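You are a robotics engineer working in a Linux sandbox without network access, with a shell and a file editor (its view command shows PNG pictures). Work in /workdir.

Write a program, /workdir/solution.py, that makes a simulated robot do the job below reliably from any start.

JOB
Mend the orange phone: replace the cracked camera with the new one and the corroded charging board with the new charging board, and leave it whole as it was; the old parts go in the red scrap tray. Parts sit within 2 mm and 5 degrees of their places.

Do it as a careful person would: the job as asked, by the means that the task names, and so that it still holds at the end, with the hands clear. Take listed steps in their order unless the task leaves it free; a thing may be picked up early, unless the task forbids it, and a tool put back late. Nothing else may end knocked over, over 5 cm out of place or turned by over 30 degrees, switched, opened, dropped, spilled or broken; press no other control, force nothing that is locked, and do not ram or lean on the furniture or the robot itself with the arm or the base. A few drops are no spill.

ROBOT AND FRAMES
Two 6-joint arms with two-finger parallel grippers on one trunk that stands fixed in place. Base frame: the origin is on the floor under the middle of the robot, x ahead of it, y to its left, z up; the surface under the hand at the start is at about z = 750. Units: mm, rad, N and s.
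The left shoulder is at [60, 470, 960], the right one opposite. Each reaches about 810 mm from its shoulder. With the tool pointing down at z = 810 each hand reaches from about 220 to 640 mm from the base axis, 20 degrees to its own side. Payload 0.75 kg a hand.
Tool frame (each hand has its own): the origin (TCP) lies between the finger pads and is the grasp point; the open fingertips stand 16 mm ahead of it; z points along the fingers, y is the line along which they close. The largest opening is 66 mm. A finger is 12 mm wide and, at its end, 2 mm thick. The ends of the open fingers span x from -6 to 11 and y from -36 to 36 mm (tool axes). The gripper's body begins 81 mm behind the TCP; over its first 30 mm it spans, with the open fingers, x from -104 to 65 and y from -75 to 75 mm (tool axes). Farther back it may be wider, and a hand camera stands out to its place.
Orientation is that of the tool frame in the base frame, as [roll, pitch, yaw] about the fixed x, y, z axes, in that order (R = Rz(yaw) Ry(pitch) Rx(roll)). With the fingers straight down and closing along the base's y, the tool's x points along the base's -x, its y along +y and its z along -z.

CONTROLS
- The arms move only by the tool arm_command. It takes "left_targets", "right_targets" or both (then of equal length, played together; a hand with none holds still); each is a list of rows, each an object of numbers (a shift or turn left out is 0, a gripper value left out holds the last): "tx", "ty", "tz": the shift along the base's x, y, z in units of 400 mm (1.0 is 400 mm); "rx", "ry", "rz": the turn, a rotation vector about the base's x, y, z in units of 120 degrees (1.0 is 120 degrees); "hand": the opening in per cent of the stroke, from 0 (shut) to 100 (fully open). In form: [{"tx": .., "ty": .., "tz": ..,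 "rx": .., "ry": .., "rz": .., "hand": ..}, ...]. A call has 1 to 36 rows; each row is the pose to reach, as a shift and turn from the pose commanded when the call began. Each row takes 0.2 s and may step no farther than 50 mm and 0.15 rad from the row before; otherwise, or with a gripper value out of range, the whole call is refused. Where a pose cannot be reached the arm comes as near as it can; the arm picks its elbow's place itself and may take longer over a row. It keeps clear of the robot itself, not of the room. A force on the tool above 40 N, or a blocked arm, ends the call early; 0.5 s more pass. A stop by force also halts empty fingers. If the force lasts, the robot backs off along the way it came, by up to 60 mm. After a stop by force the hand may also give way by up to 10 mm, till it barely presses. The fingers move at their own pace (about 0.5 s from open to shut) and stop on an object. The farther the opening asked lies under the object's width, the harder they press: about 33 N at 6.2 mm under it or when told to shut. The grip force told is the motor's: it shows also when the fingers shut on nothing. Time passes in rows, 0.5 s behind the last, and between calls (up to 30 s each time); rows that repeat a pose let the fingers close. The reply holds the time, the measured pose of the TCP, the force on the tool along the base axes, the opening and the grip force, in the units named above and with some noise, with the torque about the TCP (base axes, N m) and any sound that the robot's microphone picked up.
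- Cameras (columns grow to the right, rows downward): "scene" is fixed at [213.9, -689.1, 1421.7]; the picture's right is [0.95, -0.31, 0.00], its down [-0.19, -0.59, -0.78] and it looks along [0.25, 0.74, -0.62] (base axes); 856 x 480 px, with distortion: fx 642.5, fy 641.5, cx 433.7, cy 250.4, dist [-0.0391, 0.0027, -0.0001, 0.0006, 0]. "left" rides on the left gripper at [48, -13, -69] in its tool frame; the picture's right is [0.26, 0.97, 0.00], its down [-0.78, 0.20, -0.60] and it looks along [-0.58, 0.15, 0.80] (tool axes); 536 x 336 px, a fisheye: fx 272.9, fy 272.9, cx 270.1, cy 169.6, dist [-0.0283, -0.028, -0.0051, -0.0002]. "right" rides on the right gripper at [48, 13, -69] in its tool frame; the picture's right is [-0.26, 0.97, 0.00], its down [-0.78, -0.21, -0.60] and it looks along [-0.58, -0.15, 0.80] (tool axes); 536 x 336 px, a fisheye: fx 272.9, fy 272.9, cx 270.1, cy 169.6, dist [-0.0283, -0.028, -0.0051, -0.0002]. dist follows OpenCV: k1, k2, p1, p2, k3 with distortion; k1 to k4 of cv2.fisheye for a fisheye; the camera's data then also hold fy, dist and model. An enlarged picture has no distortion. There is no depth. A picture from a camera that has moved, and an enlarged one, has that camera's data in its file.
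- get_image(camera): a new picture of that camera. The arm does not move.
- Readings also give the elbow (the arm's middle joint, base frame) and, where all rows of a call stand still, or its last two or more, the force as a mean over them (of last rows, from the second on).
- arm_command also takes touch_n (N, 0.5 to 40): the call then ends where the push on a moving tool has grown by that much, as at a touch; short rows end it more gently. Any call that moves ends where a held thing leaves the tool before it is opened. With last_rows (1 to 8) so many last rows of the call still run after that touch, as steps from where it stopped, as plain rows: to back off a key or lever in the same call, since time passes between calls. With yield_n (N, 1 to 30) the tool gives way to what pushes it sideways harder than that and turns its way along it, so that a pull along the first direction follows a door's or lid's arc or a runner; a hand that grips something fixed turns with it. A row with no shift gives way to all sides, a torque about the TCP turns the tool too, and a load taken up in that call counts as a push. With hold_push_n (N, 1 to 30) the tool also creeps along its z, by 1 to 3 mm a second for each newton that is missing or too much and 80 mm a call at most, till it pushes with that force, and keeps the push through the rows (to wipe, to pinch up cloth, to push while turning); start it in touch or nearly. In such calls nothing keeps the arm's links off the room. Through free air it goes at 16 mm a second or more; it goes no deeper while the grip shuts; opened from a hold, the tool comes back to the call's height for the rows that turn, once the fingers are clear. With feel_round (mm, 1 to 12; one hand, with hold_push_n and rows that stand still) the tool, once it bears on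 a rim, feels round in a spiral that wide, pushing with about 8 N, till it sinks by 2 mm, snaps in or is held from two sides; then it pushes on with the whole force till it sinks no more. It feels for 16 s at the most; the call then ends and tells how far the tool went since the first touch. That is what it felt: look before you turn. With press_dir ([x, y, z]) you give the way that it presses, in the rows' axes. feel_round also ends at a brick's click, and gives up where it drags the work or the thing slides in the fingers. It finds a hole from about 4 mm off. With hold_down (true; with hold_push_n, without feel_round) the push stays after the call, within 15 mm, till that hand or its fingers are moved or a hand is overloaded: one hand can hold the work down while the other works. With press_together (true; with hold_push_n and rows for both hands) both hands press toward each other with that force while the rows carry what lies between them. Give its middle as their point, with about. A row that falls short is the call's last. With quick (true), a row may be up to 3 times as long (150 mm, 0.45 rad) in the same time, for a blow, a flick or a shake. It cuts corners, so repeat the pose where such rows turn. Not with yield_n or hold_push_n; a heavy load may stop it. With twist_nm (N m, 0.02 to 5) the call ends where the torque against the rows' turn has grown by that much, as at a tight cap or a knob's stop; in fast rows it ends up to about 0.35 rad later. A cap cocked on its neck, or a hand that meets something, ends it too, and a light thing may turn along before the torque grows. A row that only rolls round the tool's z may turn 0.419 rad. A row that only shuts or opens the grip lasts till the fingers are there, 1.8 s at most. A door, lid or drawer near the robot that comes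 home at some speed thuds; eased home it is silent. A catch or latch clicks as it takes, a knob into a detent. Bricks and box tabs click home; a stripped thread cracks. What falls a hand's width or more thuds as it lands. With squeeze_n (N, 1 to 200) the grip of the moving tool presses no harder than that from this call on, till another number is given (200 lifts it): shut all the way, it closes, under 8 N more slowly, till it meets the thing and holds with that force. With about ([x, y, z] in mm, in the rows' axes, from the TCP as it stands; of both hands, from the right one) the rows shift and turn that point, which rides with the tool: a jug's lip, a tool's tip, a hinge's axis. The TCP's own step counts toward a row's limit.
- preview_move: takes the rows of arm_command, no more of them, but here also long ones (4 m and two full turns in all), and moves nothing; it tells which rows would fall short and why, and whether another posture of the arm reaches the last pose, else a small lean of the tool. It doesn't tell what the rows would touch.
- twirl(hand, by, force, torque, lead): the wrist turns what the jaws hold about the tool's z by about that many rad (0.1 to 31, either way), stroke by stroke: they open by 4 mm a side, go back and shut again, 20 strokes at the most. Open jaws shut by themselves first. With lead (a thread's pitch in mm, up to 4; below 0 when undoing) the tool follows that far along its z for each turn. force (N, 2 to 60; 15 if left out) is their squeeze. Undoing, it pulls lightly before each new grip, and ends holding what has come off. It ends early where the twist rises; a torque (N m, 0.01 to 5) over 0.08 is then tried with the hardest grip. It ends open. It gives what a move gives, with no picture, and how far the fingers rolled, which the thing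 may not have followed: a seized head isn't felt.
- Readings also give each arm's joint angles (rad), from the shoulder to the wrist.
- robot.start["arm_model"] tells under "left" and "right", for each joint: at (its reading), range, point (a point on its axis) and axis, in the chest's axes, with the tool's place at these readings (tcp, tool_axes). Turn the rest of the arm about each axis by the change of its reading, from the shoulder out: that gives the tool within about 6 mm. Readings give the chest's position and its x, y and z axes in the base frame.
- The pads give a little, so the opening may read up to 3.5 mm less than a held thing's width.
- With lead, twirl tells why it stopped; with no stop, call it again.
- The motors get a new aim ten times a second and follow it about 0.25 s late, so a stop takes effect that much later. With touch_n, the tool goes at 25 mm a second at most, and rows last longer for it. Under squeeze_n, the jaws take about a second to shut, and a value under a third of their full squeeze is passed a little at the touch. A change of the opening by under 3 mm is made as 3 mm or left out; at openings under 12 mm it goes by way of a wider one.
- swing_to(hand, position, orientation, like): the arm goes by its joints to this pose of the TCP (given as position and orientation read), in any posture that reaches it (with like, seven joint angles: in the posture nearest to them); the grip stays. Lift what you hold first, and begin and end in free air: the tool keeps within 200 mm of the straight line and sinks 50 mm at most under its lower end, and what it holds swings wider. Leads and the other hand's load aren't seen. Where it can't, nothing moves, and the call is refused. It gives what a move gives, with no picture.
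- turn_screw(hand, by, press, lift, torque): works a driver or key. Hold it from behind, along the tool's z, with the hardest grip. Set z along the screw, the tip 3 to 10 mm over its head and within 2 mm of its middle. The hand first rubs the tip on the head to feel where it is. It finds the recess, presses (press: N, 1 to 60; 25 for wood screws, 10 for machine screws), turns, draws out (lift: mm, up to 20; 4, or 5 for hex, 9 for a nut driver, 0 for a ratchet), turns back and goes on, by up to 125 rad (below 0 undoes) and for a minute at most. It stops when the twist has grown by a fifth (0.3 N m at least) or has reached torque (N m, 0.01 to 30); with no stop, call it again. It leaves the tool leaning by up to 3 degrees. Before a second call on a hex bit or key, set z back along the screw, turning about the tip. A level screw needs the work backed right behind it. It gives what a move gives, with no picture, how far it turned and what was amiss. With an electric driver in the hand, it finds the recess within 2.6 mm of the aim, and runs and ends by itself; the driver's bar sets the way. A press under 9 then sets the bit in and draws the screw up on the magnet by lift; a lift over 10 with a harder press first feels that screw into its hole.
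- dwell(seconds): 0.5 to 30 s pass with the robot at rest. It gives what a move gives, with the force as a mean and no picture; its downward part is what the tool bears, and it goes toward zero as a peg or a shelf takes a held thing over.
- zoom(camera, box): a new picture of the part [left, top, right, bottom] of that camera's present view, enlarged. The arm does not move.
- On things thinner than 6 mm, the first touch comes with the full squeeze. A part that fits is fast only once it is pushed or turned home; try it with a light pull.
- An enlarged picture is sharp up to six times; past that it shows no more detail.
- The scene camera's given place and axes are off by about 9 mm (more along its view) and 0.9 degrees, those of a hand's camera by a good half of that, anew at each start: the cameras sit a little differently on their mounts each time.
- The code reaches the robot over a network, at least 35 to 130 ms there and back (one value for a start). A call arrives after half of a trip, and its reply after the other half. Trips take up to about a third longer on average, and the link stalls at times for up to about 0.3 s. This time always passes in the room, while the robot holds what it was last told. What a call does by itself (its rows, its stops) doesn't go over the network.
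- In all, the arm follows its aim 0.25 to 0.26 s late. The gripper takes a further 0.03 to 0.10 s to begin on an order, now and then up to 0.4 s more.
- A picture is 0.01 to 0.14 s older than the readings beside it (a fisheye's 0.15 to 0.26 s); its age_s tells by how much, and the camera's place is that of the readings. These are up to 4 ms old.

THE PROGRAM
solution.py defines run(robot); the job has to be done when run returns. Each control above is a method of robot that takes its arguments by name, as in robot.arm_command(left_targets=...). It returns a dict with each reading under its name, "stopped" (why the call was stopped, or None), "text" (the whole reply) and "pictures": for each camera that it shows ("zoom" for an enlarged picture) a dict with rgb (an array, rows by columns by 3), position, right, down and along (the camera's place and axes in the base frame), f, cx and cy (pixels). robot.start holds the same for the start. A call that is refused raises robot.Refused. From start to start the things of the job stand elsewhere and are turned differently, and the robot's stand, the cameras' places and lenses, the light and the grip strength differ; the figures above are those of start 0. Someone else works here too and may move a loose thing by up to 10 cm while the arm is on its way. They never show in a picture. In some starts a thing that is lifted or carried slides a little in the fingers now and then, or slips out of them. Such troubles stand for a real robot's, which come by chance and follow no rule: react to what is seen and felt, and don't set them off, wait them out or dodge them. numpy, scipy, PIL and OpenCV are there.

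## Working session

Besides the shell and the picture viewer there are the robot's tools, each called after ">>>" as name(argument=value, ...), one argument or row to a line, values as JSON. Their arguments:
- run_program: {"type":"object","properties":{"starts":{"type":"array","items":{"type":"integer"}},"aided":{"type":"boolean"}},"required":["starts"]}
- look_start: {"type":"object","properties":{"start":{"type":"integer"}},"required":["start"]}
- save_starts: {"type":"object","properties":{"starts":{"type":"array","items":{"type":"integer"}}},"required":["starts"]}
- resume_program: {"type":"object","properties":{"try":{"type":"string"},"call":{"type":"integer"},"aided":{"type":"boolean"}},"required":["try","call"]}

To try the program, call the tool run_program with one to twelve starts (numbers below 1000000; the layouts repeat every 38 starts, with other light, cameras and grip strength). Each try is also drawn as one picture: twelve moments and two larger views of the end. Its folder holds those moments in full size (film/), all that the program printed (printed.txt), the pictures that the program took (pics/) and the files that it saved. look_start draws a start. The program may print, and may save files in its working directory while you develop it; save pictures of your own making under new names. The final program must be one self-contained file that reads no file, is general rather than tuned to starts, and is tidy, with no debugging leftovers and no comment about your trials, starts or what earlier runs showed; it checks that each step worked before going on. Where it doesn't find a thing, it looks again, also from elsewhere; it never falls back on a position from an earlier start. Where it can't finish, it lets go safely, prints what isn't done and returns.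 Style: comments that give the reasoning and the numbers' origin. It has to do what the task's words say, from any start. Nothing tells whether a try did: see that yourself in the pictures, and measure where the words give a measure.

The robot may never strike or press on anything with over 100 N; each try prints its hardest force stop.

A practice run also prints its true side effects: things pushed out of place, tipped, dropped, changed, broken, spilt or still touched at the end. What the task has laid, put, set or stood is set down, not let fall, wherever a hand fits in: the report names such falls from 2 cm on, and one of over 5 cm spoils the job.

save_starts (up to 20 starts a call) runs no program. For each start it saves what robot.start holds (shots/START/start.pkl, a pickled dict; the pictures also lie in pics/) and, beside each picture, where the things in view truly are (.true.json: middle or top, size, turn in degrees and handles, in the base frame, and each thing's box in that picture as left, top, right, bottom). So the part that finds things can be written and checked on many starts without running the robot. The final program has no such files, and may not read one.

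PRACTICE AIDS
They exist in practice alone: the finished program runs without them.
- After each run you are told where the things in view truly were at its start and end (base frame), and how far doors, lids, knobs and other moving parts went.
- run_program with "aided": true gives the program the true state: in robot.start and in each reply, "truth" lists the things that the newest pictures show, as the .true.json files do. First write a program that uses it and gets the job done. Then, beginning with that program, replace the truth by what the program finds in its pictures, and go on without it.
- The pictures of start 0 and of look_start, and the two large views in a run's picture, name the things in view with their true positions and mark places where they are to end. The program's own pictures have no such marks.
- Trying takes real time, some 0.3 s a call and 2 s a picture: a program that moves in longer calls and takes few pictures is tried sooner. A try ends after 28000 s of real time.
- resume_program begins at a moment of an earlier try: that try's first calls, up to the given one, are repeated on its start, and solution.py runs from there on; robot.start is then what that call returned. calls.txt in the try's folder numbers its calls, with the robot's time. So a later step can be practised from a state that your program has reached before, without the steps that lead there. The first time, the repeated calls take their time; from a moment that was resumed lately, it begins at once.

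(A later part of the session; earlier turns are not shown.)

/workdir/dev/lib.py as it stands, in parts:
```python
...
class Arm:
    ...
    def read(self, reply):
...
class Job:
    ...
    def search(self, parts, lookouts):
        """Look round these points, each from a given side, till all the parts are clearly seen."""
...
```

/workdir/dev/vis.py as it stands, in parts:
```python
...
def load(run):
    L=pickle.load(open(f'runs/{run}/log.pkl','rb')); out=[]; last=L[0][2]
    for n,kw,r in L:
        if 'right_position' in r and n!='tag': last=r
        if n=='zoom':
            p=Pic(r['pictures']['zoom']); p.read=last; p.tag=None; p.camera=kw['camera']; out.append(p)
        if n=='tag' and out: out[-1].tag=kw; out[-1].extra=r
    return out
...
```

>>> run_program(
  starts=[38,39,40,41,42,43,49,50,51,54],
  aided=true,
)

```text
start 38: the program ran to its end; ended at 1094 s after 629 calls; force stops 0; side effects: none; picture: runs/029_start38/film.png
truly, at the start (base frame, mm): phone chassis middle [450.0, -94.0, 782.0], turned -90.0 degrees; new camera middle [401.0, 51.0, 764.0], turned -90.0 degrees; new charging board middle [339.0, 51.0, 763.0], turned -90.0 degrees; phone back middle [450.0, -94.0, 786.0], turned -90.0 degrees; cracked camera middle [501.0, -77.0, 786.0], turned -90.0 degrees; red scrap tray top [520.0, 51.0, 754.0], turned -90.0 degrees; battery cell middle [325.0, -355.0, 763.0], turned -90.0 degrees; battery cell middle [325.0, -389.0, 763.0], turned -90.0 degrees; contact plate middle [440.0, -400.0, 762.0], turned -90.0 degrees; battery cell middle [325.0, -423.0, 763.0], turned -90.0 degrees; scrap tray middle [520.0, 51.0, 760.0], turned -90.0 degrees; leaflet middle [707.0, -112.0, 883.0], turned -86.0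 degrees; cell spacer middle [545.0, -400.0, 760.0], turned -90.0 degrees; battery cell middle [325.0, -457.0, 763.0], turned -90.0 degrees; battery cell middle [325.0, -491.0, 763.0], turned -90.0 degrees; cleaning caddy middle [450.0, 247.0, 761.0], turned -90.0 degrees
truly, at the end (base frame, mm): phone chassis middle [450.0, -94.0, 782.0], turned -90.0 degrees; new camera middle [501.0, -77.0, 786.0], turned -90.0 degrees; new charging board middle [428.0, -94.0, 785.0], turned -90.0 degrees; mainboard cover middle [496.0, -94.0, 786.0], turned -90.0 degrees; speaker housing middle [357.0, -126.0, 759.0], turned -59.0 degrees; slim battery middle [330.0, -214.0, 752.0], turned -90.0 degrees; phone back middle [449.0, -199.0, 753.0], turned -90.0 degrees; cracked camera middle [492.0, 33.0, 757.0], turned -45.0 degrees; corroded charging board middle [504.0, 66.0, 756.0], turned -90.0 degrees; red scrap tray top [520.0, 51.0, 754.0], turned -90.0 degrees; battery cell middle [325.0, -355.0, 763.0], turned -90.0 degrees; battery cell middle [325.0, -389.0, 763.0], turned -90.0 degrees; battery cell middle [325.0, -423.0, 763.0], turned -90.0 degrees; battery cell middle [325.0, -457.0, 763.0], turned -90.0 degrees; contact plate middle [440.0, -400.0, 762.0], turned -90.0 degrees; cleaning caddy middle [450.0, 247.0, 761.0], turned -90.0 degrees
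Trying again: dropped on purpose
Trying again: dropped on purpose
Trying again: dropped on purpose
Trying again: dropped on purpose
Trying again: dropped on purpose
Stopped: there is no way to get hold of the speaker housing. Not done: speaker housing in the phone; battery in the phone; phone back in the phone

start 39: the program ran to its end; ended at 1053 s after 586 calls; force stops 0; side effects: none; picture: runs/029_start39/film.png
truly, at the start (base frame, mm): phone chassis middle [500.0, -144.0, 782.0], turned -90.0 degrees; new camera middle [451.0, 1.0, 764.0], turned -90.0 degrees; new charging board middle [389.0, 1.0, 763.0], turned -90.0 degrees; phone back middle [500.0, -144.0, 786.0], turned -90.0 degrees; cracked camera middle [551.0, -127.0, 786.0], turned -90.0 degrees; red scrap tray top [565.0, -16.0, 754.0], turned 78.0 degrees; scrap tray middle [565.0, -16.0, 760.0], turned 78.0 degrees; cleaning caddy middle [500.0, 197.0, 761.0], turned -90.0 degrees; battery cell middle [375.0, -405.0, 763.0], turned -90.0 degrees; battery cell middle [375.0, -439.0, 763.0], turned -90.0 degrees; battery cell middle [375.0, -473.0, 763.0], turned -90.0 degrees; contact plate middle [490.0, -450.0, 762.0], turned -90.0 degrees; battery cell middle [375.0, -507.0, 763.0], turned -90.0 degrees; battery cell middle [375.0, -541.0, 763.0], turned -90.0 degrees; cell spacer middle [595.0, -450.0, 760.0], turned -90.0 degrees; battery cell middle [375.0, -575.0, 763.0], turned -90.0 degrees
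truly, at the end (base frame, mm): phone chassis middle [500.0, -144.0, 782.0], turned -90.0 degrees; new camera middle [551.0, -127.0, 786.0], turned -91.0 degrees; new charging board middle [478.0, -144.0, 785.0], turned -90.0 degrees; mainboard cover middle [546.0, -144.0, 786.0], turned -90.0 degrees; speaker housing middle [409.0, -193.0, 759.0], turned -53.0 degrees; slim battery middle [362.0, -174.0, 752.0], turned -90.0 degrees; phone back middle [500.0, -249.0, 753.0], turned -91.0 degrees; cracked camera middle [530.0, -30.0, 757.0], turned -45.0 degrees; corroded charging board middle [583.0, -11.0, 756.0], turned -60.0 degrees; red scrap tray top [565.0, -16.0, 754.0], turned 78.0 degrees; battery cell middle [375.0, -405.0, 763.0], turned -90.0 degrees; battery cell middle [375.0, -439.0, 763.0], turned -90.0 degrees; battery cell middle [375.0, -473.0, 763.0], turned -90.0 degrees; battery cell middle [375.0, -507.0, 763.0], turned -90.0 degrees; contact plate middle [490.0, -450.0, 762.0], turned -90.0 degrees; cleaning caddy middle [500.0, 197.0, 761.0], turned -90.0 degrees
Trying again: dropped on purpose
Trying again: dropped on purpose
Trying again: dropped on purpose
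Trying again: dropped on purpose
Trying again: dropped on purpose
Stopped: there is no way to get hold of the speaker housing. Not done: speaker housing in the phone; battery in the phone; phone back in the phone

start 40: the program ran to its end; ended at 799 s after 487 calls; force stops 0; side effects: none; picture: runs/029_start40/film.png
truly, at the start (base frame, mm): phone chassis middle [450.0, -94.0, 782.0], turned -90.0 degrees; new camera middle [401.0, 51.0, 764.0], turned -90.0 degrees; new charging board middle [339.0, 51.0, 763.0], turned -90.0 degrees; phone back middle [450.0, -94.0, 786.0], turned -90.0 degrees; red scrap tray top [520.0, 51.0, 754.0], turned -90.0 degrees; battery cell middle [325.0, -355.0, 763.0], turned -90.0 degrees; battery cell middle [325.0, -389.0, 763.0], turned -90.0 degrees; contact plate middle [440.0, -400.0, 762.0], turned -90.0 degrees; battery cell middle [325.0, -423.0, 763.0], turned -90.0 degrees; cell spacer middle [545.0, -400.0, 760.0], turned -90.0 degrees; battery cell middle [325.0, -457.0, 763.0], turned -90.0 degrees; battery cell middle [325.0, -491.0, 763.0], turned -90.0 degrees; cleaning caddy middle [450.0, 247.0, 761.0], turned -90.0 degrees; scrap tray middle [520.0, 51.0, 760.0], turned -90.0 degrees; battery cell middle [325.0, -525.0, 763.0], turned -90.0 degrees
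truly, at the end (base frame, mm): phone chassis middle [450.0, -94.0, 782.0], turned -90.0 degrees; new camera middle [501.0, -77.0, 786.0], turned -89.0 degrees; new charging board middle [379.0, -76.0, 781.0], turned -92.0 degrees; mainboard cover middle [330.0, -93.0, 753.0], turned -90.0 degrees; speaker housing middle [345.0, -259.0, 753.0], turned 0.0 degrees; slim battery middle [314.0, -185.0, 752.0], turned -150.0 degrees; phone back middle [456.0, -213.0, 753.0], turned -79.0 degrees; cracked camera middle [492.0, 34.0, 757.0], turned -45.0 degrees; corroded charging board middle [530.0, 45.0, 756.0], turned -135.0 degrees; red scrap tray top [520.0, 51.0, 754.0], turned -90.0 degrees; battery cell middle [325.0, -355.0, 763.0], turned -90.0 degrees; battery cell middle [325.0, -389.0, 763.0], turned -90.0 degrees; battery cell middle [325.0, -423.0, 763.0], turned -90.0 degrees; battery cell middle [325.0, -457.0, 763.0], turned -90.0 degrees; contact plate middle [440.0, -400.0, 762.0], turned -90.0 degrees; cleaning caddy middle [450.0, 247.0, 761.0], turned -90.0 degrees
Trying again: dropped on purpose
Trying again: dropped on purpose
Trying again: dropped on purpose
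Trying again: dropped on purpose
Stopped: there is no way to get hold of the new charging board. Not done: new charging board in the phone; mainboard cover in the phone; speaker housing in the phone; battery in the phone; phone back in the phone

start 41: the program ran to its end; ended at 1347 s after 877 calls; force stops 0; side effects: none; picture: runs/029_start41/film.png
truly, at the start (base frame, mm): phone chassis middle [500.0, -94.0, 782.0], turned -90.0 degrees; new camera middle [451.0, 51.0, 764.0], turned -90.0 degrees; new charging board middle [389.0, 51.0, 763.0], turned -90.0 degrees; phone back middle [500.0, -94.0, 786.0], turned -90.0 degrees; red scrap tray top [590.0, 43.0, 754.0], turned -172.0 degrees; cleaning caddy middle [500.0, 247.0, 761.0], turned -90.0 degrees; battery cell middle [375.0, -355.0, 763.0], turned -90.0 degrees; scrap tray middle [590.0, 43.0, 760.0], turned -172.0 degrees; battery cell middle [375.0, -389.0, 763.0], turned -90.0 degrees; battery cell middle [375.0, -423.0, 763.0], turned -90.0 degrees; battery cell middle [375.0, -457.0, 763.0], turned -90.0 degrees; contact plate middle [490.0, -400.0, 762.0], turned -90.0 degrees
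truly, at the end (base frame, mm): phone chassis middle [500.0, -94.0, 782.0], turned -90.0 degrees; new camera middle [551.0, -77.0, 786.0], turned -90.0 degrees; new charging board middle [478.0, -94.0, 785.0], turned -90.0 degrees; mainboard cover middle [546.0, -94.0, 786.0], turned -91.0 degrees; phone back middle [500.0, -94.0, 786.0], turned -90.0 degrees; corroded charging board middle [608.0, 24.0, 756.0], turned -135.0 degrees; red scrap tray top [590.0, 43.0, 754.0], turned -172.0 degrees; battery cell middle [375.0, -355.0, 763.0], turned -90.0 degrees; battery cell middle [375.0, -389.0, 763.0], turned -90.0 degrees; battery cell middle [375.0, -423.0, 763.0], turned -90.0 degrees; battery cell middle [375.0, -457.0, 763.0], turned -90.0 degrees; battery cell middle [375.0, -491.0, 763.0], turned -90.0 degrees; contact plate middle [490.0, -400.0, 762.0], turned -90.0 degrees; cleaning caddy middle [500.0, 247.0, 761.0], turned -90.0 degrees; battery cell middle [375.0, -525.0, 763.0], turned -90.0 degrees; polishing cloth middle [487.0, 539.0, 769.0], its own corners [[448.0, 539.0, 751.0], [506.0, 463.0, 751.0], [430.0, 564.0, 776.0], [505.0, 659.0, 751.0]], 23% lying open
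Trying again: dropped on purpose
Trying again: dropped on purpose
Trying again: dropped on purpose
Trying again: dropped on purpose
Trying again: dropped on purpose
Trying again: dropped on purpose
Trying again: dropped on purpose
Trying again: dropped on purpose
The phone is mended.

start 42: the program ran to its end; ended at 1579 s after 641 calls; force stops 0; side effects: none; picture: runs/029_start42/film.png
truly, at the start (base frame, mm): phone chassis middle [450.0, -194.0, 782.0], turned -90.0 degrees; new camera middle [401.0, -49.0, 764.0], turned -90.0 degrees; new charging board middle [339.0, -49.0, 763.0], turned -90.0 degrees; phone back middle [450.0, -194.0, 786.0], turned -90.0 degrees; red scrap tray top [520.0, -49.0, 754.0], turned -90.0 degrees; scrap tray middle [520.0, -49.0, 760.0], turned -90.0 degrees; cleaning caddy middle [450.0, 147.0, 761.0], turned -90.0 degrees; battery cell middle [325.0, -455.0, 763.0], turned -90.0 degrees; battery cell middle [325.0, -489.0, 763.0], turned -90.0 degrees; contact plate middle [440.0, -500.0, 762.0], turned -90.0 degrees; battery cell middle [325.0, -523.0, 763.0], turned -90.0 degrees; battery cell middle [325.0, -557.0, 763.0], turned -90.0 degrees; cell spacer middle [545.0, -500.0, 760.0], turned -90.0 degrees; battery cell middle [325.0, -591.0, 763.0], turned -90.0 degrees; leaflet middle [712.0, -216.0, 883.0], turned -88.0 degrees
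truly, at the end (base frame, mm): phone chassis middle [450.0, -194.0, 782.0], turned -90.0 degrees; new camera middle [401.0, -49.0, 764.0], turned -90.0 degrees; new charging board middle [339.0, -49.0, 763.0], turned -90.0 degrees; mainboard cover middle [350.0, -299.0, 753.0], turned -90.0 degrees; speaker housing middle [374.0, -215.0, 761.0], turned -61.0 degrees; slim battery middle [312.0, -211.0, 752.0], turned -90.0 degrees; phone back middle [451.0, -299.0, 753.0], turned -90.0 degrees; cracked camera middle [514.0, -188.0, 787.0], turned -59.0 degrees; corroded charging board middle [428.0, -194.0, 785.0], turned -90.0 degrees; red scrap tray top [520.0, -49.0, 754.0], turned -90.0 degrees; battery cell middle [325.0, -455.0, 763.0], turned -90.0 degrees; battery cell middle [325.0, -489.0, 763.0], turned -90.0 degrees; polishing cloth middle [437.0, 439.0, 769.0], its own corners [[398.0, 439.0, 751.0], [456.0, 363.0, 751.0], [380.0, 464.0, 776.0], [455.0, 559.0, 751.0]], 23% lying open; battery cell middle [325.0, -523.0, 763.0], turned -90.0 degrees; cleaning caddy middle [450.0, 147.0, 761.0], turned -90.0 degrees; contact plate middle [440.0, -500.0, 762.0], turned -90.0 degrees
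Trying again: dropped on purpose
Trying again: dropped on purpose
Trying again: dropped on purpose
Trying again: the speaker housing is not where it was
Trying again: the fingers have missed the mainboard cover
Trying again: a row fell short
Trying again: a row fell short
Trying again: a row fell short
Trying again: a row fell short
Trying again: a row fell short
Trying again: a row fell short
Trying again: a row fell short
Trying again: a row fell short
Trying again: a row fell short
Trying again: a row fell short
Trying again: a row fell short
Trying again: a row fell short
Trying again: a row fell short
Trying again: a row fell short
Trying again: a row fell short
Stopped: the mainboard cover could not be put aside. Not done: mainboard cover aside; cracked camera in the scrap tray; new camera in the phone; corroded charging board in the scrap tray; new charging board in the phone; mainboard cover in the phone; speaker housing in the phone; battery in the phone; phone back in the phone

start 43: the program ran to its end; ended at 793 s after 477 calls; force stops 0; side effects: none; picture: runs/029_start43/film.png
truly, at the start (base frame, mm): phone chassis middle [450.0, -194.0, 782.0], turned -90.0 degrees; new camera middle [401.0, -49.0, 764.0], turned -90.0 degrees; new charging board middle [339.0, -47.0, 763.0], turned -88.0 degrees; phone back middle [450.0, -194.0, 786.0], turned -90.0 degrees; red scrap tray top [549.0, -87.0, 754.0], turned -125.0 degrees; cleaning caddy middle [450.0, 147.0, 761.0], turned -90.0 degrees; battery cell middle [325.0, -455.0, 763.0], turned -90.0 degrees; battery cell middle [325.0, -489.0, 763.0], turned -90.0 degrees; scrap tray middle [549.0, -87.0, 760.0], turned -125.0 degrees; battery cell middle [325.0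, -523.0, 763.0], turned -90.0 degrees; contact plate middle [440.0, -500.0, 762.0], turned -90.0 degrees; battery cell middle [325.0, -557.0, 763.0], turned -90.0 degrees; battery cell middle [325.0, -591.0, 763.0], turned -90.0 degrees; cell spacer middle [545.0, -500.0, 760.0], turned -90.0 degrees; battery cell middle [325.0, -625.0, 763.0], turned -90.0 degrees; power bank foot middle [465.0, -665.0, 762.0], turned -90.0 degrees
truly, at the end (base frame, mm): phone chassis middle [450.0, -194.0, 782.0], turned -90.0 degrees; new camera middle [501.0, -177.0, 786.0], turned -90.0 degrees; new charging board middle [428.0, -194.0, 785.0], turned -90.0 degrees; mainboard cover middle [496.0, -194.0, 786.0], turned -90.0 degrees; speaker housing middle [340.0, -209.0, 757.0], turned -109.0 degrees; slim battery middle [314.0, -209.0, 752.0], turned -90.0 degrees; phone back middle [448.0, -294.0, 753.0], turned -90.0 degrees; corroded charging board middle [573.0, -100.0, 756.0], turned -31.0 degrees; red scrap tray top [549.0, -87.0, 754.0], turned -125.0 degrees; battery cell middle [325.0, -455.0, 763.0], turned -90.0 degrees; battery cell middle [325.0, -489.0, 763.0], turned -90.0 degrees; polishing cloth middle [437.0, 439.0, 769.0], its own corners [[398.0, 439.0, 751.0], [456.0, 363.0, 751.0], [380.0, 464.0, 776.0], [455.0, 559.0, 751.0]], 23% lying open; battery cell middle [325.0, -523.0, 763.0], turned -90.0 degrees; cleaning caddy middle [450.0, 147.0, 761.0], turned -90.0 degrees; contact plate middle [440.0, -500.0, 762.0], turned -90.0 degrees; battery cell middle [325.0, -557.0, 763.0], turned -90.0 degrees
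Trying again: dropped on purpose
Trying again: dropped on purpose
Trying again: dropped on purpose
Trying again: dropped on purpose
Trying again: dropped on purpose
Trying again: dropped on purpose
Stopped: there is no way to get hold of the speaker housing. Not done: speaker housing in the phone; battery in the phone; phone back in the phone

start 49: the program ran to its end; ended at 830 s after 427 calls; force stops 0; side effects: none; picture: runs/029_start49/film.png
truly, at the start (base frame, mm): phone chassis middle [450.0, -144.0, 782.0], turned -90.0 degrees; new camera middle [401.0, 1.0, 764.0], turned -90.0 degrees; new charging board middle [338.0, 0.0, 763.0], turned -87.0 degrees; phone back middle [450.0, -144.0, 786.0], turned -90.0 degrees; cracked camera middle [501.0, -127.0, 786.0], turned -90.0 degrees; red scrap tray top [520.0, 1.0, 754.0], turned -90.0 degrees; battery cell middle [325.0, -405.0, 763.0], turned -90.0 degrees; contact plate middle [440.0, -450.0, 762.0], turned -90.0 degrees; cleaning caddy middle [450.0, 197.0, 761.0], turned -90.0 degrees; battery cell middle [325.0, -439.0, 763.0], turned -90.0 degrees; cell spacer middle [545.0, -450.0, 760.0], turned -90.0 degrees; scrap tray middle [520.0, 1.0, 760.0], turned -90.0 degrees; battery cell middle [325.0, -473.0, 763.0], turned -90.0 degrees; battery cell middle [325.0, -507.0, 763.0], turned -90.0 degrees; battery cell middle [325.0, -541.0, 763.0], turned -90.0 degrees; battery cell middle [325.0, -575.0, 763.0], turned -90.0 degrees
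truly, at the end (base frame, mm): phone chassis middle [450.0, -144.0, 782.0], turned -90.0 degrees; new camera middle [439.0, -22.0, 753.0], turned 49.0 degrees; new charging board middle [338.0, 0.0, 763.0], turned -87.0 degrees; mainboard cover middle [330.0, -129.0, 753.0], turned -90.0 degrees; speaker housing middle [344.0, -294.0, 753.0], turned -60.0 degrees; slim battery middle [314.0, -219.0, 752.0], turned -60.0 degrees; phone back middle [449.0, -249.0, 753.0], turned -90.0 degrees; cracked camera middle [488.0, -17.0, 757.0], turned -60.0 degrees; corroded charging board middle [428.0, -144.0, 785.0], turned -90.0 degrees; red scrap tray top [520.0, 1.0, 754.0], turned -90.0 degrees; battery cell middle [325.0, -405.0, 763.0], turned -90.0 degrees; battery cell middle [325.0, -439.0, 763.0], turned -90.0 degrees; battery cell middle [325.0, -473.0, 763.0], turned -90.0 degrees; cleaning caddy middle [450.0, 197.0, 761.0], turned -90.0 degrees; contact plate middle [440.0, -450.0, 762.0], turned -90.0 degrees; battery cell middle [325.0, -507.0, 763.0], turned -90.0 degrees
Trying again: dropped on purpose
Trying again: dropped on purpose
Trying again: dropped on purpose
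Stopped: there is no way to get hold of the new camera. Not done: new camera in the phone; corroded charging board in the scrap tray; new charging board in the phone; mainboard cover in the phone; speaker housing in the phone; battery in the phone; phone back in the phone

start 50: the program ran to its end; ended at 1062 s after 548 calls; force stops 0; side effects: none; picture: runs/029_start50/film.png
truly, at the start (base frame, mm): phone chassis middle [500.0, -144.0, 782.0], turned -90.0 degrees; new camera middle [451.0, 1.0, 764.0], turned -90.0 degrees; new charging board middle [389.0, 1.0, 763.0], turned -90.0 degrees; phone back middle [500.0, -144.0, 786.0], turned -90.0 degrees; cracked camera middle [551.0, -127.0, 786.0], turned -90.0 degrees; red scrap tray top [570.0, 1.0, 754.0], turned -90.0 degrees; cleaning caddy middle [500.0, 197.0, 761.0], turned -90.0 degrees; battery cell middle [375.0, -405.0, 763.0], turned -90.0 degrees; scrap tray middle [570.0, 1.0, 760.0], turned -90.0 degrees; battery cell middle [375.0, -439.0, 763.0], turned -90.0 degrees; battery cell middle [375.0, -473.0, 763.0], turned -90.0 degrees; contact plate middle [490.0, -450.0, 762.0], turned -90.0 degrees; battery cell middle [375.0, -507.0, 763.0], turned -90.0 degrees; battery cell middle [375.0, -541.0, 763.0], turned -90.0 degrees; cell spacer middle [595.0, -450.0, 760.0], turned -90.0 degrees; battery cell middle [375.0, -575.0, 763.0], turned -90.0 degrees
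truly, at the end (base frame, mm): phone chassis middle [500.0, -144.0, 782.0], turned -90.0 degrees; new camera middle [451.0, 1.0, 764.0], turned -90.0 degrees; new charging board middle [389.0, 1.0, 763.0], turned -90.0 degrees; mainboard cover middle [379.0, -115.0, 753.0], turned -90.0 degrees; speaker housing middle [395.0, -279.0, 753.0], turned -60.0 degrees; slim battery middle [365.0, -204.0, 752.0], turned -60.0 degrees; phone back middle [499.0, -249.0, 753.0], turned -90.0 degrees; cracked camera middle [537.0, -30.0, 760.0], turned 83.0 degrees; corroded charging board middle [478.0, -144.0, 785.0], turned -90.0 degrees; red scrap tray top [570.0, 1.0, 754.0], turned -90.0 degrees; battery cell middle [375.0, -405.0, 763.0], turned -90.0 degrees; battery cell middle [375.0, -439.0, 763.0], turned -90.0 degrees; battery cell middle [375.0, -473.0, 763.0], turned -90.0 degrees; battery cell middle [375.0, -507.0, 763.0], turned -90.0 degrees; contact plate middle [490.0, -450.0, 762.0], turned -90.0 degrees; cleaning caddy middle [500.0, 197.0, 761.0], turned -90.0 degrees
Trying again: dropped on purpose
Trying again: dropped on purpose
Trying again: the phone back is not where it was
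Trying again: the phone back is not where it was
Trying again: dropped on purpose
Trying again: dropped on purpose
Trying again: dropped on purpose
Trying again: dropped on purpose
Looking from elsewhere: the mat's grid is not to be seen
Looking from elsewhere: the mat's grid is not to be seen
Looking from elsewhere: the mat's grid is not to be seen
Stopped: there is no way to get hold of the cracked camera. Not done: cracked camera in the scrap tray; new camera in the phone; corroded charging board in the scrap tray; new charging board in the phone; mainboard cover in the phone; speaker housing in the phone; battery in the phone; phone back in the phone

start 51: the program ran to its end; ended at 1194 s after 793 calls; force stops 0; side effects: none; picture: runs/029_start51/film.png
truly, at the start (base frame, mm): phone chassis middle [500.0, -144.0, 782.0], turned -90.0 degrees; new camera middle [451.0, 1.0, 764.0], turned -90.0 degrees; new charging board middle [389.0, 1.0, 763.0], turned -90.0 degrees; phone back middle [500.0, -144.0, 786.0], turned -90.0 degrees; red scrap tray top [570.0, 1.0, 754.0], turned -90.0 degrees; scrap tray middle [570.0, 1.0, 760.0], turned -90.0 degrees; cleaning caddy middle [500.0, 197.0, 761.0], turned -90.0 degrees; battery cell middle [375.0, -405.0, 763.0], turned -90.0 degrees; battery cell middle [375.0, -439.0, 763.0], turned -90.0 degrees; battery cell middle [375.0, -473.0, 763.0], turned -90.0 degrees; contact plate middle [490.0, -450.0, 762.0], turned -90.0 degrees; battery cell middle [375.0, -507.0, 763.0], turned -90.0 degrees; battery cell middle [375.0, -541.0, 763.0], turned -90.0 degrees
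truly, at the end (base frame, mm): phone chassis middle [500.0, -144.0, 782.0], turned -90.0 degrees; new camera middle [551.0, -127.0, 786.0], turned -91.0 degrees; new charging board middle [478.0, -144.0, 785.0], turned -91.0 degrees; mainboard cover middle [546.0, -144.0, 786.0], turned -90.0 degrees; phone back middle [500.0, -144.0, 786.0], turned -90.0 degrees; cracked camera middle [536.0, -18.0, 757.0], turned -60.0 degrees; corroded charging board middle [575.0, -4.0, 756.0], turned -135.0 degrees; red scrap tray top [570.0, 1.0, 754.0], turned -90.0 degrees; battery cell middle [375.0, -405.0, 763.0], turned -90.0 degrees; battery cell middle [375.0, -439.0, 763.0], turned -90.0 degrees; battery cell middle [375.0, -473.0, 763.0], turned -90.0 degrees; battery cell middle [375.0, -507.0, 763.0], turned -90.0 degrees; cleaning caddy middle [500.0, 197.0, 761.0], turned -90.0 degrees; contact plate middle [490.0, -450.0, 762.0], turned -90.0 degrees; battery cell middle [375.0, -541.0, 763.0], turned -90.0 degrees; polishing cloth middle [487.0, 489.0, 769.0], its own corners [[448.0, 489.0, 751.0], [506.0, 413.0, 751.0], [430.0, 514.0, 776.0], [505.0, 609.0, 751.0]], 23% lying open
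Trying again: dropped on purpose
Trying again: dropped on purpose
Trying again: dropped on purpose
Trying again: dropped on purpose
Trying again: dropped on purpose
Trying again: dropped on purpose
Trying again: dropped on purpose
Trying again: dropped on purpose
The phone is mended.

start 54: the program ran to its end; ended at 1472 s after 906 calls; force stops 0; side effects: none; picture: runs/029_start54/film.png
truly, at the start (base frame, mm): phone chassis middle [450.0, -94.0, 782.0], turned -90.0 degrees; new camera middle [401.0, 51.0, 764.0], turned -90.0 degrees; new charging board middle [339.0, 51.0, 763.0], turned -90.0 degrees; phone back middle [450.0, -94.0, 786.0], turned -90.0 degrees; red scrap tray top [520.0, 51.0, 754.0], turned -90.0 degrees; battery cell middle [325.0, -355.0, 763.0], turned -90.0 degrees; battery cell middle [325.0, -389.0, 763.0], turned -90.0 degrees; contact plate middle [440.0, -400.0, 762.0], turned -90.0 degrees; battery cell middle [325.0, -423.0, 763.0], turned -90.0 degrees; cleaning caddy middle [450.0, 247.0, 761.0], turned -90.0 degrees; battery cell middle [325.0, -457.0, 763.0], turned -90.0 degrees; scrap tray middle [520.0, 51.0, 760.0], turned -90.0 degrees; cell spacer middle [545.0, -400.0, 760.0], turned -90.0 degrees; battery cell middle [325.0, -491.0, 763.0], turned -90.0 degrees; battery cell middle [325.0, -525.0, 763.0], turned -90.0 degrees; power bank foot middle [465.0, -565.0, 762.0], turned -90.0 degrees
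truly, at the end (base frame, mm): phone chassis middle [450.0, -94.0, 782.0], turned -90.0 degrees; new camera middle [501.0, -77.0, 786.0], turned -90.0 degrees; new charging board middle [428.0, -94.0, 785.0], turned -90.0 degrees; mainboard cover middle [496.0, -94.0, 786.0], turned -90.0 degrees; phone back middle [450.0, -94.0, 786.0], turned -90.0 degrees; cracked camera middle [490.0, 34.0, 757.0], turned -45.0 degrees; corroded charging board middle [505.0, 65.0, 756.0], turned -90.0 degrees; red scrap tray top [520.0, 51.0, 754.0], turned -90.0 degrees; battery cell middle [325.0, -355.0, 763.0], turned -90.0 degrees; battery cell middle [325.0, -389.0, 763.0], turned -90.0 degrees; battery cell middle [325.0, -423.0, 763.0], turned -90.0 degrees; battery cell middle [325.0, -457.0, 763.0], turned -90.0 degrees; contact plate middle [440.0, -400.0, 762.0], turned -90.0 degrees; cleaning caddy middle [450.0, 247.0, 761.0], turned -90.0 degrees; battery cell middle [325.0, -491.0, 763.0], turned -90.0 degrees; battery cell middle [325.0, -525.0, 763.0], turned -90.0 degrees
Trying again: dropped on purpose
Trying again: dropped on purpose
Trying again: dropped on purpose
Trying again: dropped on purpose
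Trying again: stopped in row 7 (right hand): the held thing left the tool; the commanded pose is now the measured one
Trying again: dropped on purpose
Trying again: dropped on purpose
Trying again: dropped on purpose
Trying again: the new charging board does not click in
Trying again: the mainboard cover is not where it was
Trying again: the phone back is not where it was
The phone is mended.
```

```bash
cd /workdir; for s in 38 39 43 40 49 50; do echo "== $s"; n=$(grep -n DROP runs/029_start$s/out.txt | tail -1 | cut -d: -f1); tail -n +$n runs/029_start$s/out.txt | grep -E "DROP|inspected|DRAG|dragged|STOPPED|PLAN" | cut -c1-150 | head -9; done
```

```text
== 38
[528] DROP speaker housing [-73.15 -13.95  44.4 ] yaw 10
[540] inspected speaker housing [-88.25 -31.62  -0.92] yaw -147.9 tilt 12.0 |true [-93. -32.   0.] 31 166 0.45
[551] inspected speaker housing [-74.77  14.87  39.82] yaw -99.0 tilt 14.9 |true [-93. -32.   0.] 31 166 0.33
[559] inspected speaker housing [-93.49 -30.97   7.41] yaw -151.8 tilt 16.8 |true [-93. -32.   0.] 31 166 0.49
[570] inspected speaker housing [-91.8  -31.49   6.46] yaw -148.8 tilt 12.0 |true [-93. -32.   0.] 31 166 0.51
[578] inspected speaker housing [-98.96 -30.73  13.2 ] yaw -148.3 tilt 28.9 |true [-93. -32.   0.] 31 166 0.36
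[589] inspected speaker housing [-94.07 -31.17   8.44] yaw -151.5 tilt 16.8 |true [-93. -32.   0.] 31 166 0.49
[597] inspected speaker housing [-93.14 -31.64   7.22] yaw -148.1 tilt 15.2 |true [-93. -32.   0.] 31 166 0.40
[608] inspected speaker housing [-137.63 -117.44   -1.63] yaw 178.1 tilt 4.1 |true [-93. -32.   0.] 31 166 0.66
== 39
[542] DROP speaker housing [-66.97 -30.77  45.68] yaw -0
[554] inspected speaker housing [-62.72 -31.18  46.02] yaw -0.0 tilt 2.5 |true [-91. -49.   3.] 37 168 0.33
[565] inspected speaker housing [-88.71 -48.12   3.48] yaw -143.8 tilt 10.1 |true [-91. -49.   3.] 37 168 0.46
[573] inspected speaker housing [-89.62 -48.23   5.82] yaw -142.7 tilt 14.5 |true [-91. -49.   3.] 37 168 0.44
[584] inspected speaker housing [-159.15  -30.34   -8.45] yaw 162.9 tilt 47.0 |true [-91. -49.   3.] 37 168 0.88
[584] STOPPED there is no way to get hold of the speaker housing
== 43
[394] DROP corroded charging board [117.46  88.09  29.5 ] yaw 43
[406] inspected corroded charging board [122.5  93.4   3.9] yaw 59.0 tilt 0.6 |true [123.  94.   4.] 59 0 0.87
[406] PLAN in the phone right grip [-48.   0.] 0 lean 0 new charging board [-21.85   0.    32.8 ] yaw -0.0 tilt 0.0 off [0. 0. 0.]  0.2
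[436] PLAN in the phone right grip [46.  0.] 0 lean 0 mainboard cover [46.  -0.  33.1] yaw -0.0 tilt 0.0 off [ 0. -0.  0.]  0.1
[475] STOPPED there is no way to get hold of the speaker housing
== 40
[444] DROP new charging board [-46.05  26.66  45.89] yaw 9
[456] inspected new charging board [-46.13  27.62  43.79] yaw 13.7 tilt 8.8 |true [-65.  17.   8.] -4 70 0.15
[467] inspected new charging board [-51.37  16.61  31.04] yaw -1.8 tilt 39.5 |true [-65.  17.   8.] -4 70 0.38
[474] inspected new charging board [ 17.21 159.73   9.95] yaw 135.0 tilt 33.5 |true [-64.  18.   8.] 0 67 0.19
[485] inspected new charging board [-70.14  18.24  29.32] yaw -1.7 tilt 49.9 |true [-71.  18.  -1.] -2 50 0.80
[485] STOPPED there is no way to get hold of the new charging board
== 49
[282] DROP new camera [-26.13 112.72  27.36] yaw -1
[296] inspected new camera [-11.22 121.46   1.56] yaw 48.6 tilt 2.7 |true [-11. 122.   0.] 139 180 0.81
[307] inspected new camera [ 37.52 126.3    4.12] yaw -149.5 tilt 1.4 |true [-11. 122.   0.] 139 180 0.72
[313] inspected new camera [-37.16 -11.07  38.35] yaw -90.2 tilt 23.2 |true [-11. 122.   0.] 139 180 0.45
[322] inspected new camera [-47.42   1.55  35.33] yaw 59.7 tilt 60.6 |true [-11. 122.   0.] 139 180 0.47
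[328] inspected new camera [-58.83  24.14  28.69] yaw 0.3 tilt 1.7 |true [-11. 122.   0.] 139 180 0.47
[339] inspected new camera [-11.05 121.64   1.27] yaw 49.2 tilt 2.6 |true [-11. 122.   0.] 139 180 0.78
[350] inspected new camera [ 29.76 125.18  13.01] yaw 28.9 tilt 6.0 |true [-11. 122.   0.] 139 180 0.37
[358] inspected new camera [ 27.39 124.88  16.  ] yaw 30.1 tilt 7.7 |true [-11. 122.   0.] 139 180 0.34
== 50
[376] DROP cracked camera [40.82 98.92 35.27] yaw 33
[388] inspected cracked camera [ 31.25 100.44  20.45] yaw 161.7 tilt 14.4 |true [ 37. 114.   4.] 173 90 0.33
[397] inspected cracked camera [-56.33  25.16  27.01] yaw 6.3 tilt 20.7 |true [ 37. 114.   4.] 173 90 0.70
[403] inspected cracked camera [24.27 24.07 28.44] yaw -89.7 tilt 7.4 |true [ 37. 114.   4.] 173 90 0.71
[410] inspected cracked camera [133.49 100.63   9.18] yaw 6.0 tilt 66.9 |true [ 37. 114.   4.] 173 90 0.00
[418] inspected cracked camera [113.32 101.45  -0.27] yaw -90.1 tilt 10.3 |true [ 37. 114.   4.] 173 90 0.52
[429] inspected cracked camera [ 39.4  100.    22.75] yaw 179.2 tilt 47.4 |true [ 37. 114.   4.] 173 90 0.22
[437] inspected cracked camera [ 30.01 102.36  20.03] yaw 82.7 tilt 46.7 |true [ 37. 114.   4.] 173 90 0.35
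[446] inspected cracked camera [-58.18   7.39  31.2 ] yaw -101.0 tilt 31.9 |true [ 37. 114.   4.] 173 90 0.45
```

```bash
cd /workdir; n=$(grep -n "not where it was" runs/029_start42/out.txt | head -1 | cut -d: -f1); tail -n +$((n-14)) runs/029_start42/out.txt | grep -v -E "spot|located|settle" | cut -c1-210 | head -40
```

```text
[317] gripped 56.5 [0.6 0.3 2. ]
[319] load speaker housing [40.91  0.19 36.45] yaw -179.4 tilt 2.7 |true [-76. -21.   8.] 29 180 0.48 [-0.78 -0.07  1.44 -0.01 -0.05 -0.03]
[322]    TRUTH moved mainboard cover [496.0, -194.0, 787.0] -> [497.0, -193.0, 801.0] -89.0 0
[323] load speaker housing [39.05  0.68 49.71] yaw -179.2 tilt 0.5 |true [-76. -21.   8.] 29 180 0.59 [-2.77 -0.03 -0.95 -1.97 -2.31  0.2 ]
[325]    TRUTH moved mainboard cover [497.0, -193.0, 801.0] -> [353.0, -298.0, 776.0] -90.0 0
[326] load speaker housing [-101.47 -104.06   24.74] yaw -179.6 tilt 1.2 |true [-76. -21.   8.] 29 180 0.53 [ 2.8  -0.1   0.2   0.86 -0.47 -0.02]
[333] laid 1.0761170362488741
[336]    TRUTH moved mainboard cover [353.0, -298.0, 776.0] -> [350.0, -299.0, 753.0] -90.0 0
[337] see speaker housing [-104.77 -105.02   -0.01] yaw -179.9 tilt 0.0 |true [-76. -21.   8.] 29 180 0.52
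[337] MISHAP the speaker housing is not where it was
[348] inspected speaker housing [-105.2  -105.16    1.09] yaw 179.3 tilt 1.9 |true [-76. -21.   8.] 29 180 0.55
[359] inspected speaker housing [-144.78  -29.73   -2.78] yaw 90.3 tilt 27.7 |true [-76. -21.   8.] 29 180 0.58
[367] inspected speaker housing [-155.93  -15.06   -0.13] yaw -179.8 tilt 2.3 |true [-76. -21.   8.] 29 180 0.76
[378] inspected speaker housing [-76.64 -21.47   7.29] yaw 30.3 tilt 9.1 |true [-76. -21.   8.] 29 180 0.44
[389] inspected speaker housing [-75.22 -22.74   7.99] yaw -150.1 tilt 1.7 |true [-76. -21.   8.] 29 180 0.45
[397] inspected speaker housing [-77.07 -23.6   10.92] yaw -149.4 tilt 5.5 |true [-76. -21.   8.] 29 180 0.48
[406] inspected speaker housing [37.96  8.93 46.93] yaw -179.5 tilt 3.4 |true [-76. -21.   8.] 29 180 0.37
[412] inspected speaker housing [-49.95 -14.81  30.14] yaw 8.4 tilt 21.6 off [  0.7  -14.81  -2.96] |true [-76. -21.   8.] 29 180 0.41
[424] inspected speaker housing [ -94.18 -104.46   -0.66] yaw -179.6 tilt 0.5 |true [-76. -21.   8.] 29 180 0.57
[432] inspected speaker housing [-105.21 -105.08    1.2 ] yaw 179.2 tilt 2.3 |true [-76. -21.   8.] 29 180 0.58
[432] ==== STEP 9 mainboard cover aside real 1543
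[432] PLAN aside right grip [46.  0.] 0 lean 0 mainboard cover [-119.74  -90.34   -0.  ] yaw -0.0 tilt 0.0  2.0
[435] see mainboard cover [47.95 -3.55 33.09] yaw -2.3 tilt 0.0 off [ 1.95 -3.55 -0.01] |true [-100. -105.    0.] 0 0 0.47
[438] see mainboard cover [47.84  1.01 33.08] yaw -2.0 tilt 0.0 off [ 1.84  1.01 -0.02] |true [-100. -105.    0.] 0 0 0.44
[440]    down [0.55 0.08 0.36] [ 0.02  0.02 -0.27]
[441]    TEXT ['heard: pop']
[441] gripped 0.0 [1.61 0.79 0.42]
[441] MISHAP the fingers have missed the mainboard cover
[446]    TRUTH moved cracked camera [501.0, -177.0, 786.0] -> [514.0, -188.0, 787.0] -59.0 7
[450] inspected mainboard cover [45.03 -3.39 29.01] yaw -0.4 tilt 7.0 off [-0.97 -3.39 -4.09] |true [-100. -105.    0.] 0 0 0.51
[461] inspected mainboard cover [-71.53  15.42  14.53] yaw 177.1 tilt 48.3 |true [-100. -105.    0.] 0 0 0.30
[467] inspected mainboard cover [-46.46   2.41  34.68] yaw -0.2 tilt 14.2 |true [-100. -105.    0.] 0 0 0.36
[476] inspected mainboard cover [-12.97 -45.74  30.4 ] yaw 90.0 tilt 2.8 |true [-100. -105.    0.] 0 0 0.48
[482] inspected mainboard cover [-69.34  -4.39  43.47] yaw 25.8 tilt 38.2 |true [-100. -105.    0.] 0 0 0.32
[491] inspected mainboard cover [ 49.53 -21.41  29.28] yaw -175.7 tilt 17.7 |true [-100. -105.    0.] 0 0 0.52
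[497] inspected mainboard cover [48.47 -4.43 31.08] yaw 0.3 tilt 5.9 off [ 2.47 -4.43 -2.02] |true [-100. -105.    0.] 0 0 0.47
[508] inspected mainboard cover [-152.08  -17.      3.42] yaw 3.6 tilt 39.7 |true [-100. -105.    0.] 0 0 0.57
[516] inspected mainboard cover [-147.5   -10.99    0.02] yaw 1.2 tilt 37.5 |true [-100. -105.    0.] 0 0 0.55
[525] inspected mainboard cover [ -3.91 -45.91  34.45] yaw -90.0 tilt 17.8 |true [-100. -105.    0.] 0 0 0.44
[531] inspected mainboard cover [ -6.06 -46.65  32.93] yaw -90.1 tilt 7.6 |true [-100. -105.    0.] 0 0 0.41
```

```bash
cd /workdir; n=$(grep -n "fell short" runs/029_start42/out.txt | head -1 | cut -d: -f1); tail -n +$((n-6)) runs/029_start42/out.txt | grep -v -E "spot|located|settle" | cut -c1-330 | head -12; echo; grep -E "DROP|inspected|PLAN|laid|STEP" runs/029_start43/out.txt | grep -A3 -i "DROP speaker" | cut -c1-170; python3 - <<'EOF'
import pickle,glob
s=pickle.load(open(glob.glob('/workdir/shots/*/start.pkl')[0],'rb'))
for side in('left','right'): print(s['arm_model'][side]['range'])
EOF
```

```text
[567] inspected mainboard cover [ 44.7  -21.38  29.57] yaw -178.8 tilt 3.7 |true [-100. -105.    0.] 0 0 0.54
[567] PLAN aside right grip [ 46. -18.] 90 lean 18 mainboard cover [-135.13   44.62   -0.  ] yaw -90.0 tilt 0.0  17.5
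[569]    TEXT ["right hand out of reach, approached as far as the arm can: row 5 (row 5: the arm would meet the robot's body; short by 4.0 mm and 0.0 rad)"]
[569] MISHAP a row fell short
[572] PLAN aside right grip [ 46. -18.] 90 lean 18 mainboard cover [-135.13   44.62   -0.  ] yaw -90.0 tilt 0.0  17.5
[574]    TEXT ["right hand out of reach, approached as far as the arm can: row 5 (row 5: the arm would meet the robot's body; short by 7.0 mm and 0.0 rad)"]
[574] MISHAP a row fell short
[577] PLAN aside right grip [ 46. -18.] 90 lean 18 mainboard cover [-135.13   44.62   -0.  ] yaw -90.0 tilt 0.0  17.5
[579]    TEXT ["right hand out of reach, approached as far as the arm can: row 4 (row 4: the arm would meet the robot's body; short by 4.0 mm and 0.0 rad)"]
[579] MISHAP a row fell short
[582] PLAN aside right grip [ 46. -18.] 90 lean 18 mainboard cover [-135.13   44.62   -0.  ] yaw -90.0 tilt 0.0  17.5
[584]    TEXT ["right hand out of reach, approached as far as the arm can: row 5 (row 5: the arm would meet the robot's body; short by 8.0 mm and 0.0 rad)"]

[158] DROP speaker housing [-70.45 -27.34  47.25] yaw 9
[170] inspected speaker housing [-89.58 -21.53   5.3 ] yaw 2.2 tilt 25.5 |true [-91. -21.   0.] 2 25 0.76
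[170] PLAN aside right grip [-50.7   0. ] 0 lean 0 speaker housing [-119.99  -90.02   -0.  ] yaw 30.0 tilt 0.0  4.2
[204] DROP speaker housing [-88.3  -21.89  37.21] yaw 3
[218] inspected speaker housing [-109.58  -15.84    3.96] yaw 159.9 tilt 21.7 |true [-110.  -15.    5.] -19 180 0.38
[229] inspected speaker housing [-76.85  15.65  37.98] yaw -96.7 tilt 12.3 |true [-110.  -15.    5.] -19 180 0.41
[237] inspected speaker housing [-111.68  -18.68    5.47] yaw 167.4 tilt 15.0 |true [-110.  -15.    5.] -19 180 0.37
[[-3.05433, 3.05433], [-1.81514, 1.22173], [0.0, 0.0], [0.03491, 3.10669], [-3.05433, 3.05433], [-1.8326, 2.19911], [-3.05433, 3.05433]]
[[-3.05433, 3.05433], [-1.81514, 1.22173], [0.0, 0.0], [0.03491, 3.10669], [-3.05433, 3.05433], [-1.8326, 2.19911], [-3.05433, 3.05433]]
```

```bash
cd /workdir; cat > dev/an3.py <<'EOF'
import re,glob,sys
rows=[]
for f in sorted(sum((glob.glob(f'runs/{p}_*/out.txt') for p in sys.argv[1:]),[])):
    L=open(f).read().split('\n')
    for i,l in enumerate(L):
        m=re.match(r'\[(\d+)\] DROP (.*?) \[(.*?)\](.*)',l)
        if not m: continue
        t=next((re.search(r'\|true \[(.*?)\] (\S+) (\S+)',x) for x in L[i:] if 'inspected' in x and '|true' in x),None)
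        nxt=next((x for x in L[i+1:] if re.search('STEP|DROP|STOPPED|Traceback',x)),'')
        n=int(nxt[1:nxt.index(']')])-int(m[1]) if nxt else 0
        rows.append((m[2].split()[-1][:7]+m[2][0],[round(float(v)) for v in m[3].split()],m[4],[round(float(v)) for v in t[1].split()],t[2],t[3],f.split('/')[1][9:],m[1],n,'FAIL' if 'STOPPED' in nxt else ''))
for r in sorted(rows): print(*r)
EOF
python3 dev/an3.py 029
```

```text
backp [-2, -99, 25]  yaw -0 [-2, -100, 0] 0 0 43 101 12 
backp [-2, -82, 35]  yaw 0 [0, -80, 0] -1 7 50 103 75 
backp [-1, -74, 43]  yaw -0 [-1, -72, 0] 0 9 41 804 0 
backp [-1, -73, 43]  yaw -0 [-1, -80, 0] 1 7 39 143 34 
backp [0, -105, 24]  yaw -0 [0, -105, 0] -1 0 39 177 12 
backp [0, -81, 33]  yaw -1 [1, -80, 0] -1 7 50 178 39 
backp [0, -72, 45]  yaw -0 [0, -79, 0] 0 7 50 71 32 
backp [0, -46, 47]  yaw -0 [-7, -50, 0] -3 38 41 69 38 
backp [0, -45, 48]  yaw -0 [-2, -49, 0] -1 38 43 69 32 
backp [0, -40, 47]  yaw 0 [-5, -61, 0] 0 31 40 68 45 
batteryb [-137, -17, 22]  yaw -0 [-138, -17, 0] 0 0 42 129 14 
batteryb [-108, -14, 38]  yaw -0 [-106, -13, 0] 0 9 42 96 33 
batteryb [-102, -61, 28]  yaw 21 [-103, -62, 0] 20 9 49 126 54 
batteryb [-98, -53, 45]  yaw 21 [-93, -53, 0] 18 11 49 93 33 
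batteryb [-53, -35, 47]  yaw 11 [-58, -66, 0] 3 11 40 130 45 
boardc [-88, 43, 42]  yaw 0 [-89, 42, 5] 1 4 51 290 86 
boardc [-69, 53, 40]  yaw -0 [-70, 59, 0] 10 0 41 418 44 
boardc [-55, 34, 41]  yaw -0 [-82, 25, -1] -27 38 54 317 71 
boardc [-53, 32, 42]  yaw 0 [-82, 25, -1] -11 36 38 287 64 
boardc [39, 91, 45]  yaw -21 [32, 76, 0] -35 22 41 497 40 
boardc [45, 94, 32]  yaw -25 [42, 93, -1] -21 32 41 462 35 
boardc [66, 92, 38]  yaw -39 [63, 88, 20] -48 0 41 537 59 
boardc [98, 76, 32]  yaw 37 [97, 76, 20] 37 0 43 358 36 
boardc [117, 88, 30]  yaw 43 [123, 94, 4] 59 0 43 394 12 
boardn [-66, 70, 34]  yaw -0 [-66, 71, 0] 0 0 38 391 49 
boardn [-54, 43, 45]  yaw 34 [-74, 63, 0] 55 16 54 555 29 
boardn [-51, 45, 41]  yaw 24 [-72, 59, 0] 47 15 54 526 29 
boardn [-50, 35, 43]  yaw 32 [-74, 21, -1] 11 47 54 584 126 
boardn [-50, 46, 42]  yaw 0 [-54, 50, 8] 2 0 51 398 30 
boardn [-47, 41, 42]  yaw 2 [-51, 56, -2] 6 18 51 428 66 
boardn [-46, 27, 46]  yaw 9 [-65, 17, 8] -4 70 40 444 41 FAIL
boardn [-46, 42, 44]  yaw 0 [-48, 56, 0] -11 13 54 428 98 
boardn [-39, 28, 43]  yaw -0 [-67, 55, 0] 16 14 40 413 31 
camerac [-23, 65, 30]  yaw 0 [-23, 66, 0] 1 0 41 240 78 
camerac [41, 99, 35]  yaw 33 [37, 114, 4] 173 90 50 376 170 FAIL
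cameran [-26, 113, 27]  yaw -1 [-11, 122, 0] 139 180 49 282 143 FAIL
coverm [-67, 30, 46]  yaw 0 [-67, 47, 0] -20 41 39 294 39 
coverm [-24, -79, 35]  yaw 43 [-25, -79, 6] 43 2 41 649 53 
coverm [4, 8, 42]  yaw -0 [4, 8, 34] 0 1 51 511 28 
coverm [28, 2, 48]  yaw -0 [27, 2, 34] 0 5 51 539 30 
coverm [31, -142, 27]  yaw 78 [29, -151, 0] 69 9 38 158 39 
coverm [31, -137, 28]  yaw 73 [32, -144, 0] 79 12 54 188 44 
coverm [42, -53, 44]  yaw 28 [42, -55, 6] 28 28 54 158 30 
coverm [42, -41, 44]  yaw 23 [47, -58, 6] -9 27 38 457 53 
coverm [42, 1, 48]  yaw -0 [42, 0, 34] 1 1 51 569 65 
housings [-105, -135, 24]  yaw 30 [-105, -135, 0] 30 0 50 303 14 
housings [-88, -22, 37]  yaw 3 [-110, -15, 5] -19 180 43 204 44 
housings [-84, -81, 26]  yaw 18 [-88, -84, 0] 13 5 51 652 53 
housings [-84, -81, 33]  yaw 18 [-86, -83, 5] 14 2 50 258 45 
housings [-82, -79, 33]  yaw 18 [-81, -81, 2] 7 10 51 125 49 
housings [-73, -14, 44]  yaw 10 [-93, -32, 0] 31 166 38 528 99 FAIL
housings [-70, -27, 47]  yaw 9 [-91, -21, 0] 2 25 43 158 46 
housings [-69, -38, 46]  yaw 0 [-84, -60, 0] 22 21 39 237 41 
housings [-67, -31, 46]  yaw -0 [-91, -49, 3] 37 168 39 542 42 FAIL
housings [-56, -7, 47]  yaw 0 [-76, -21, 8] 29 180 42 163 269 
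```

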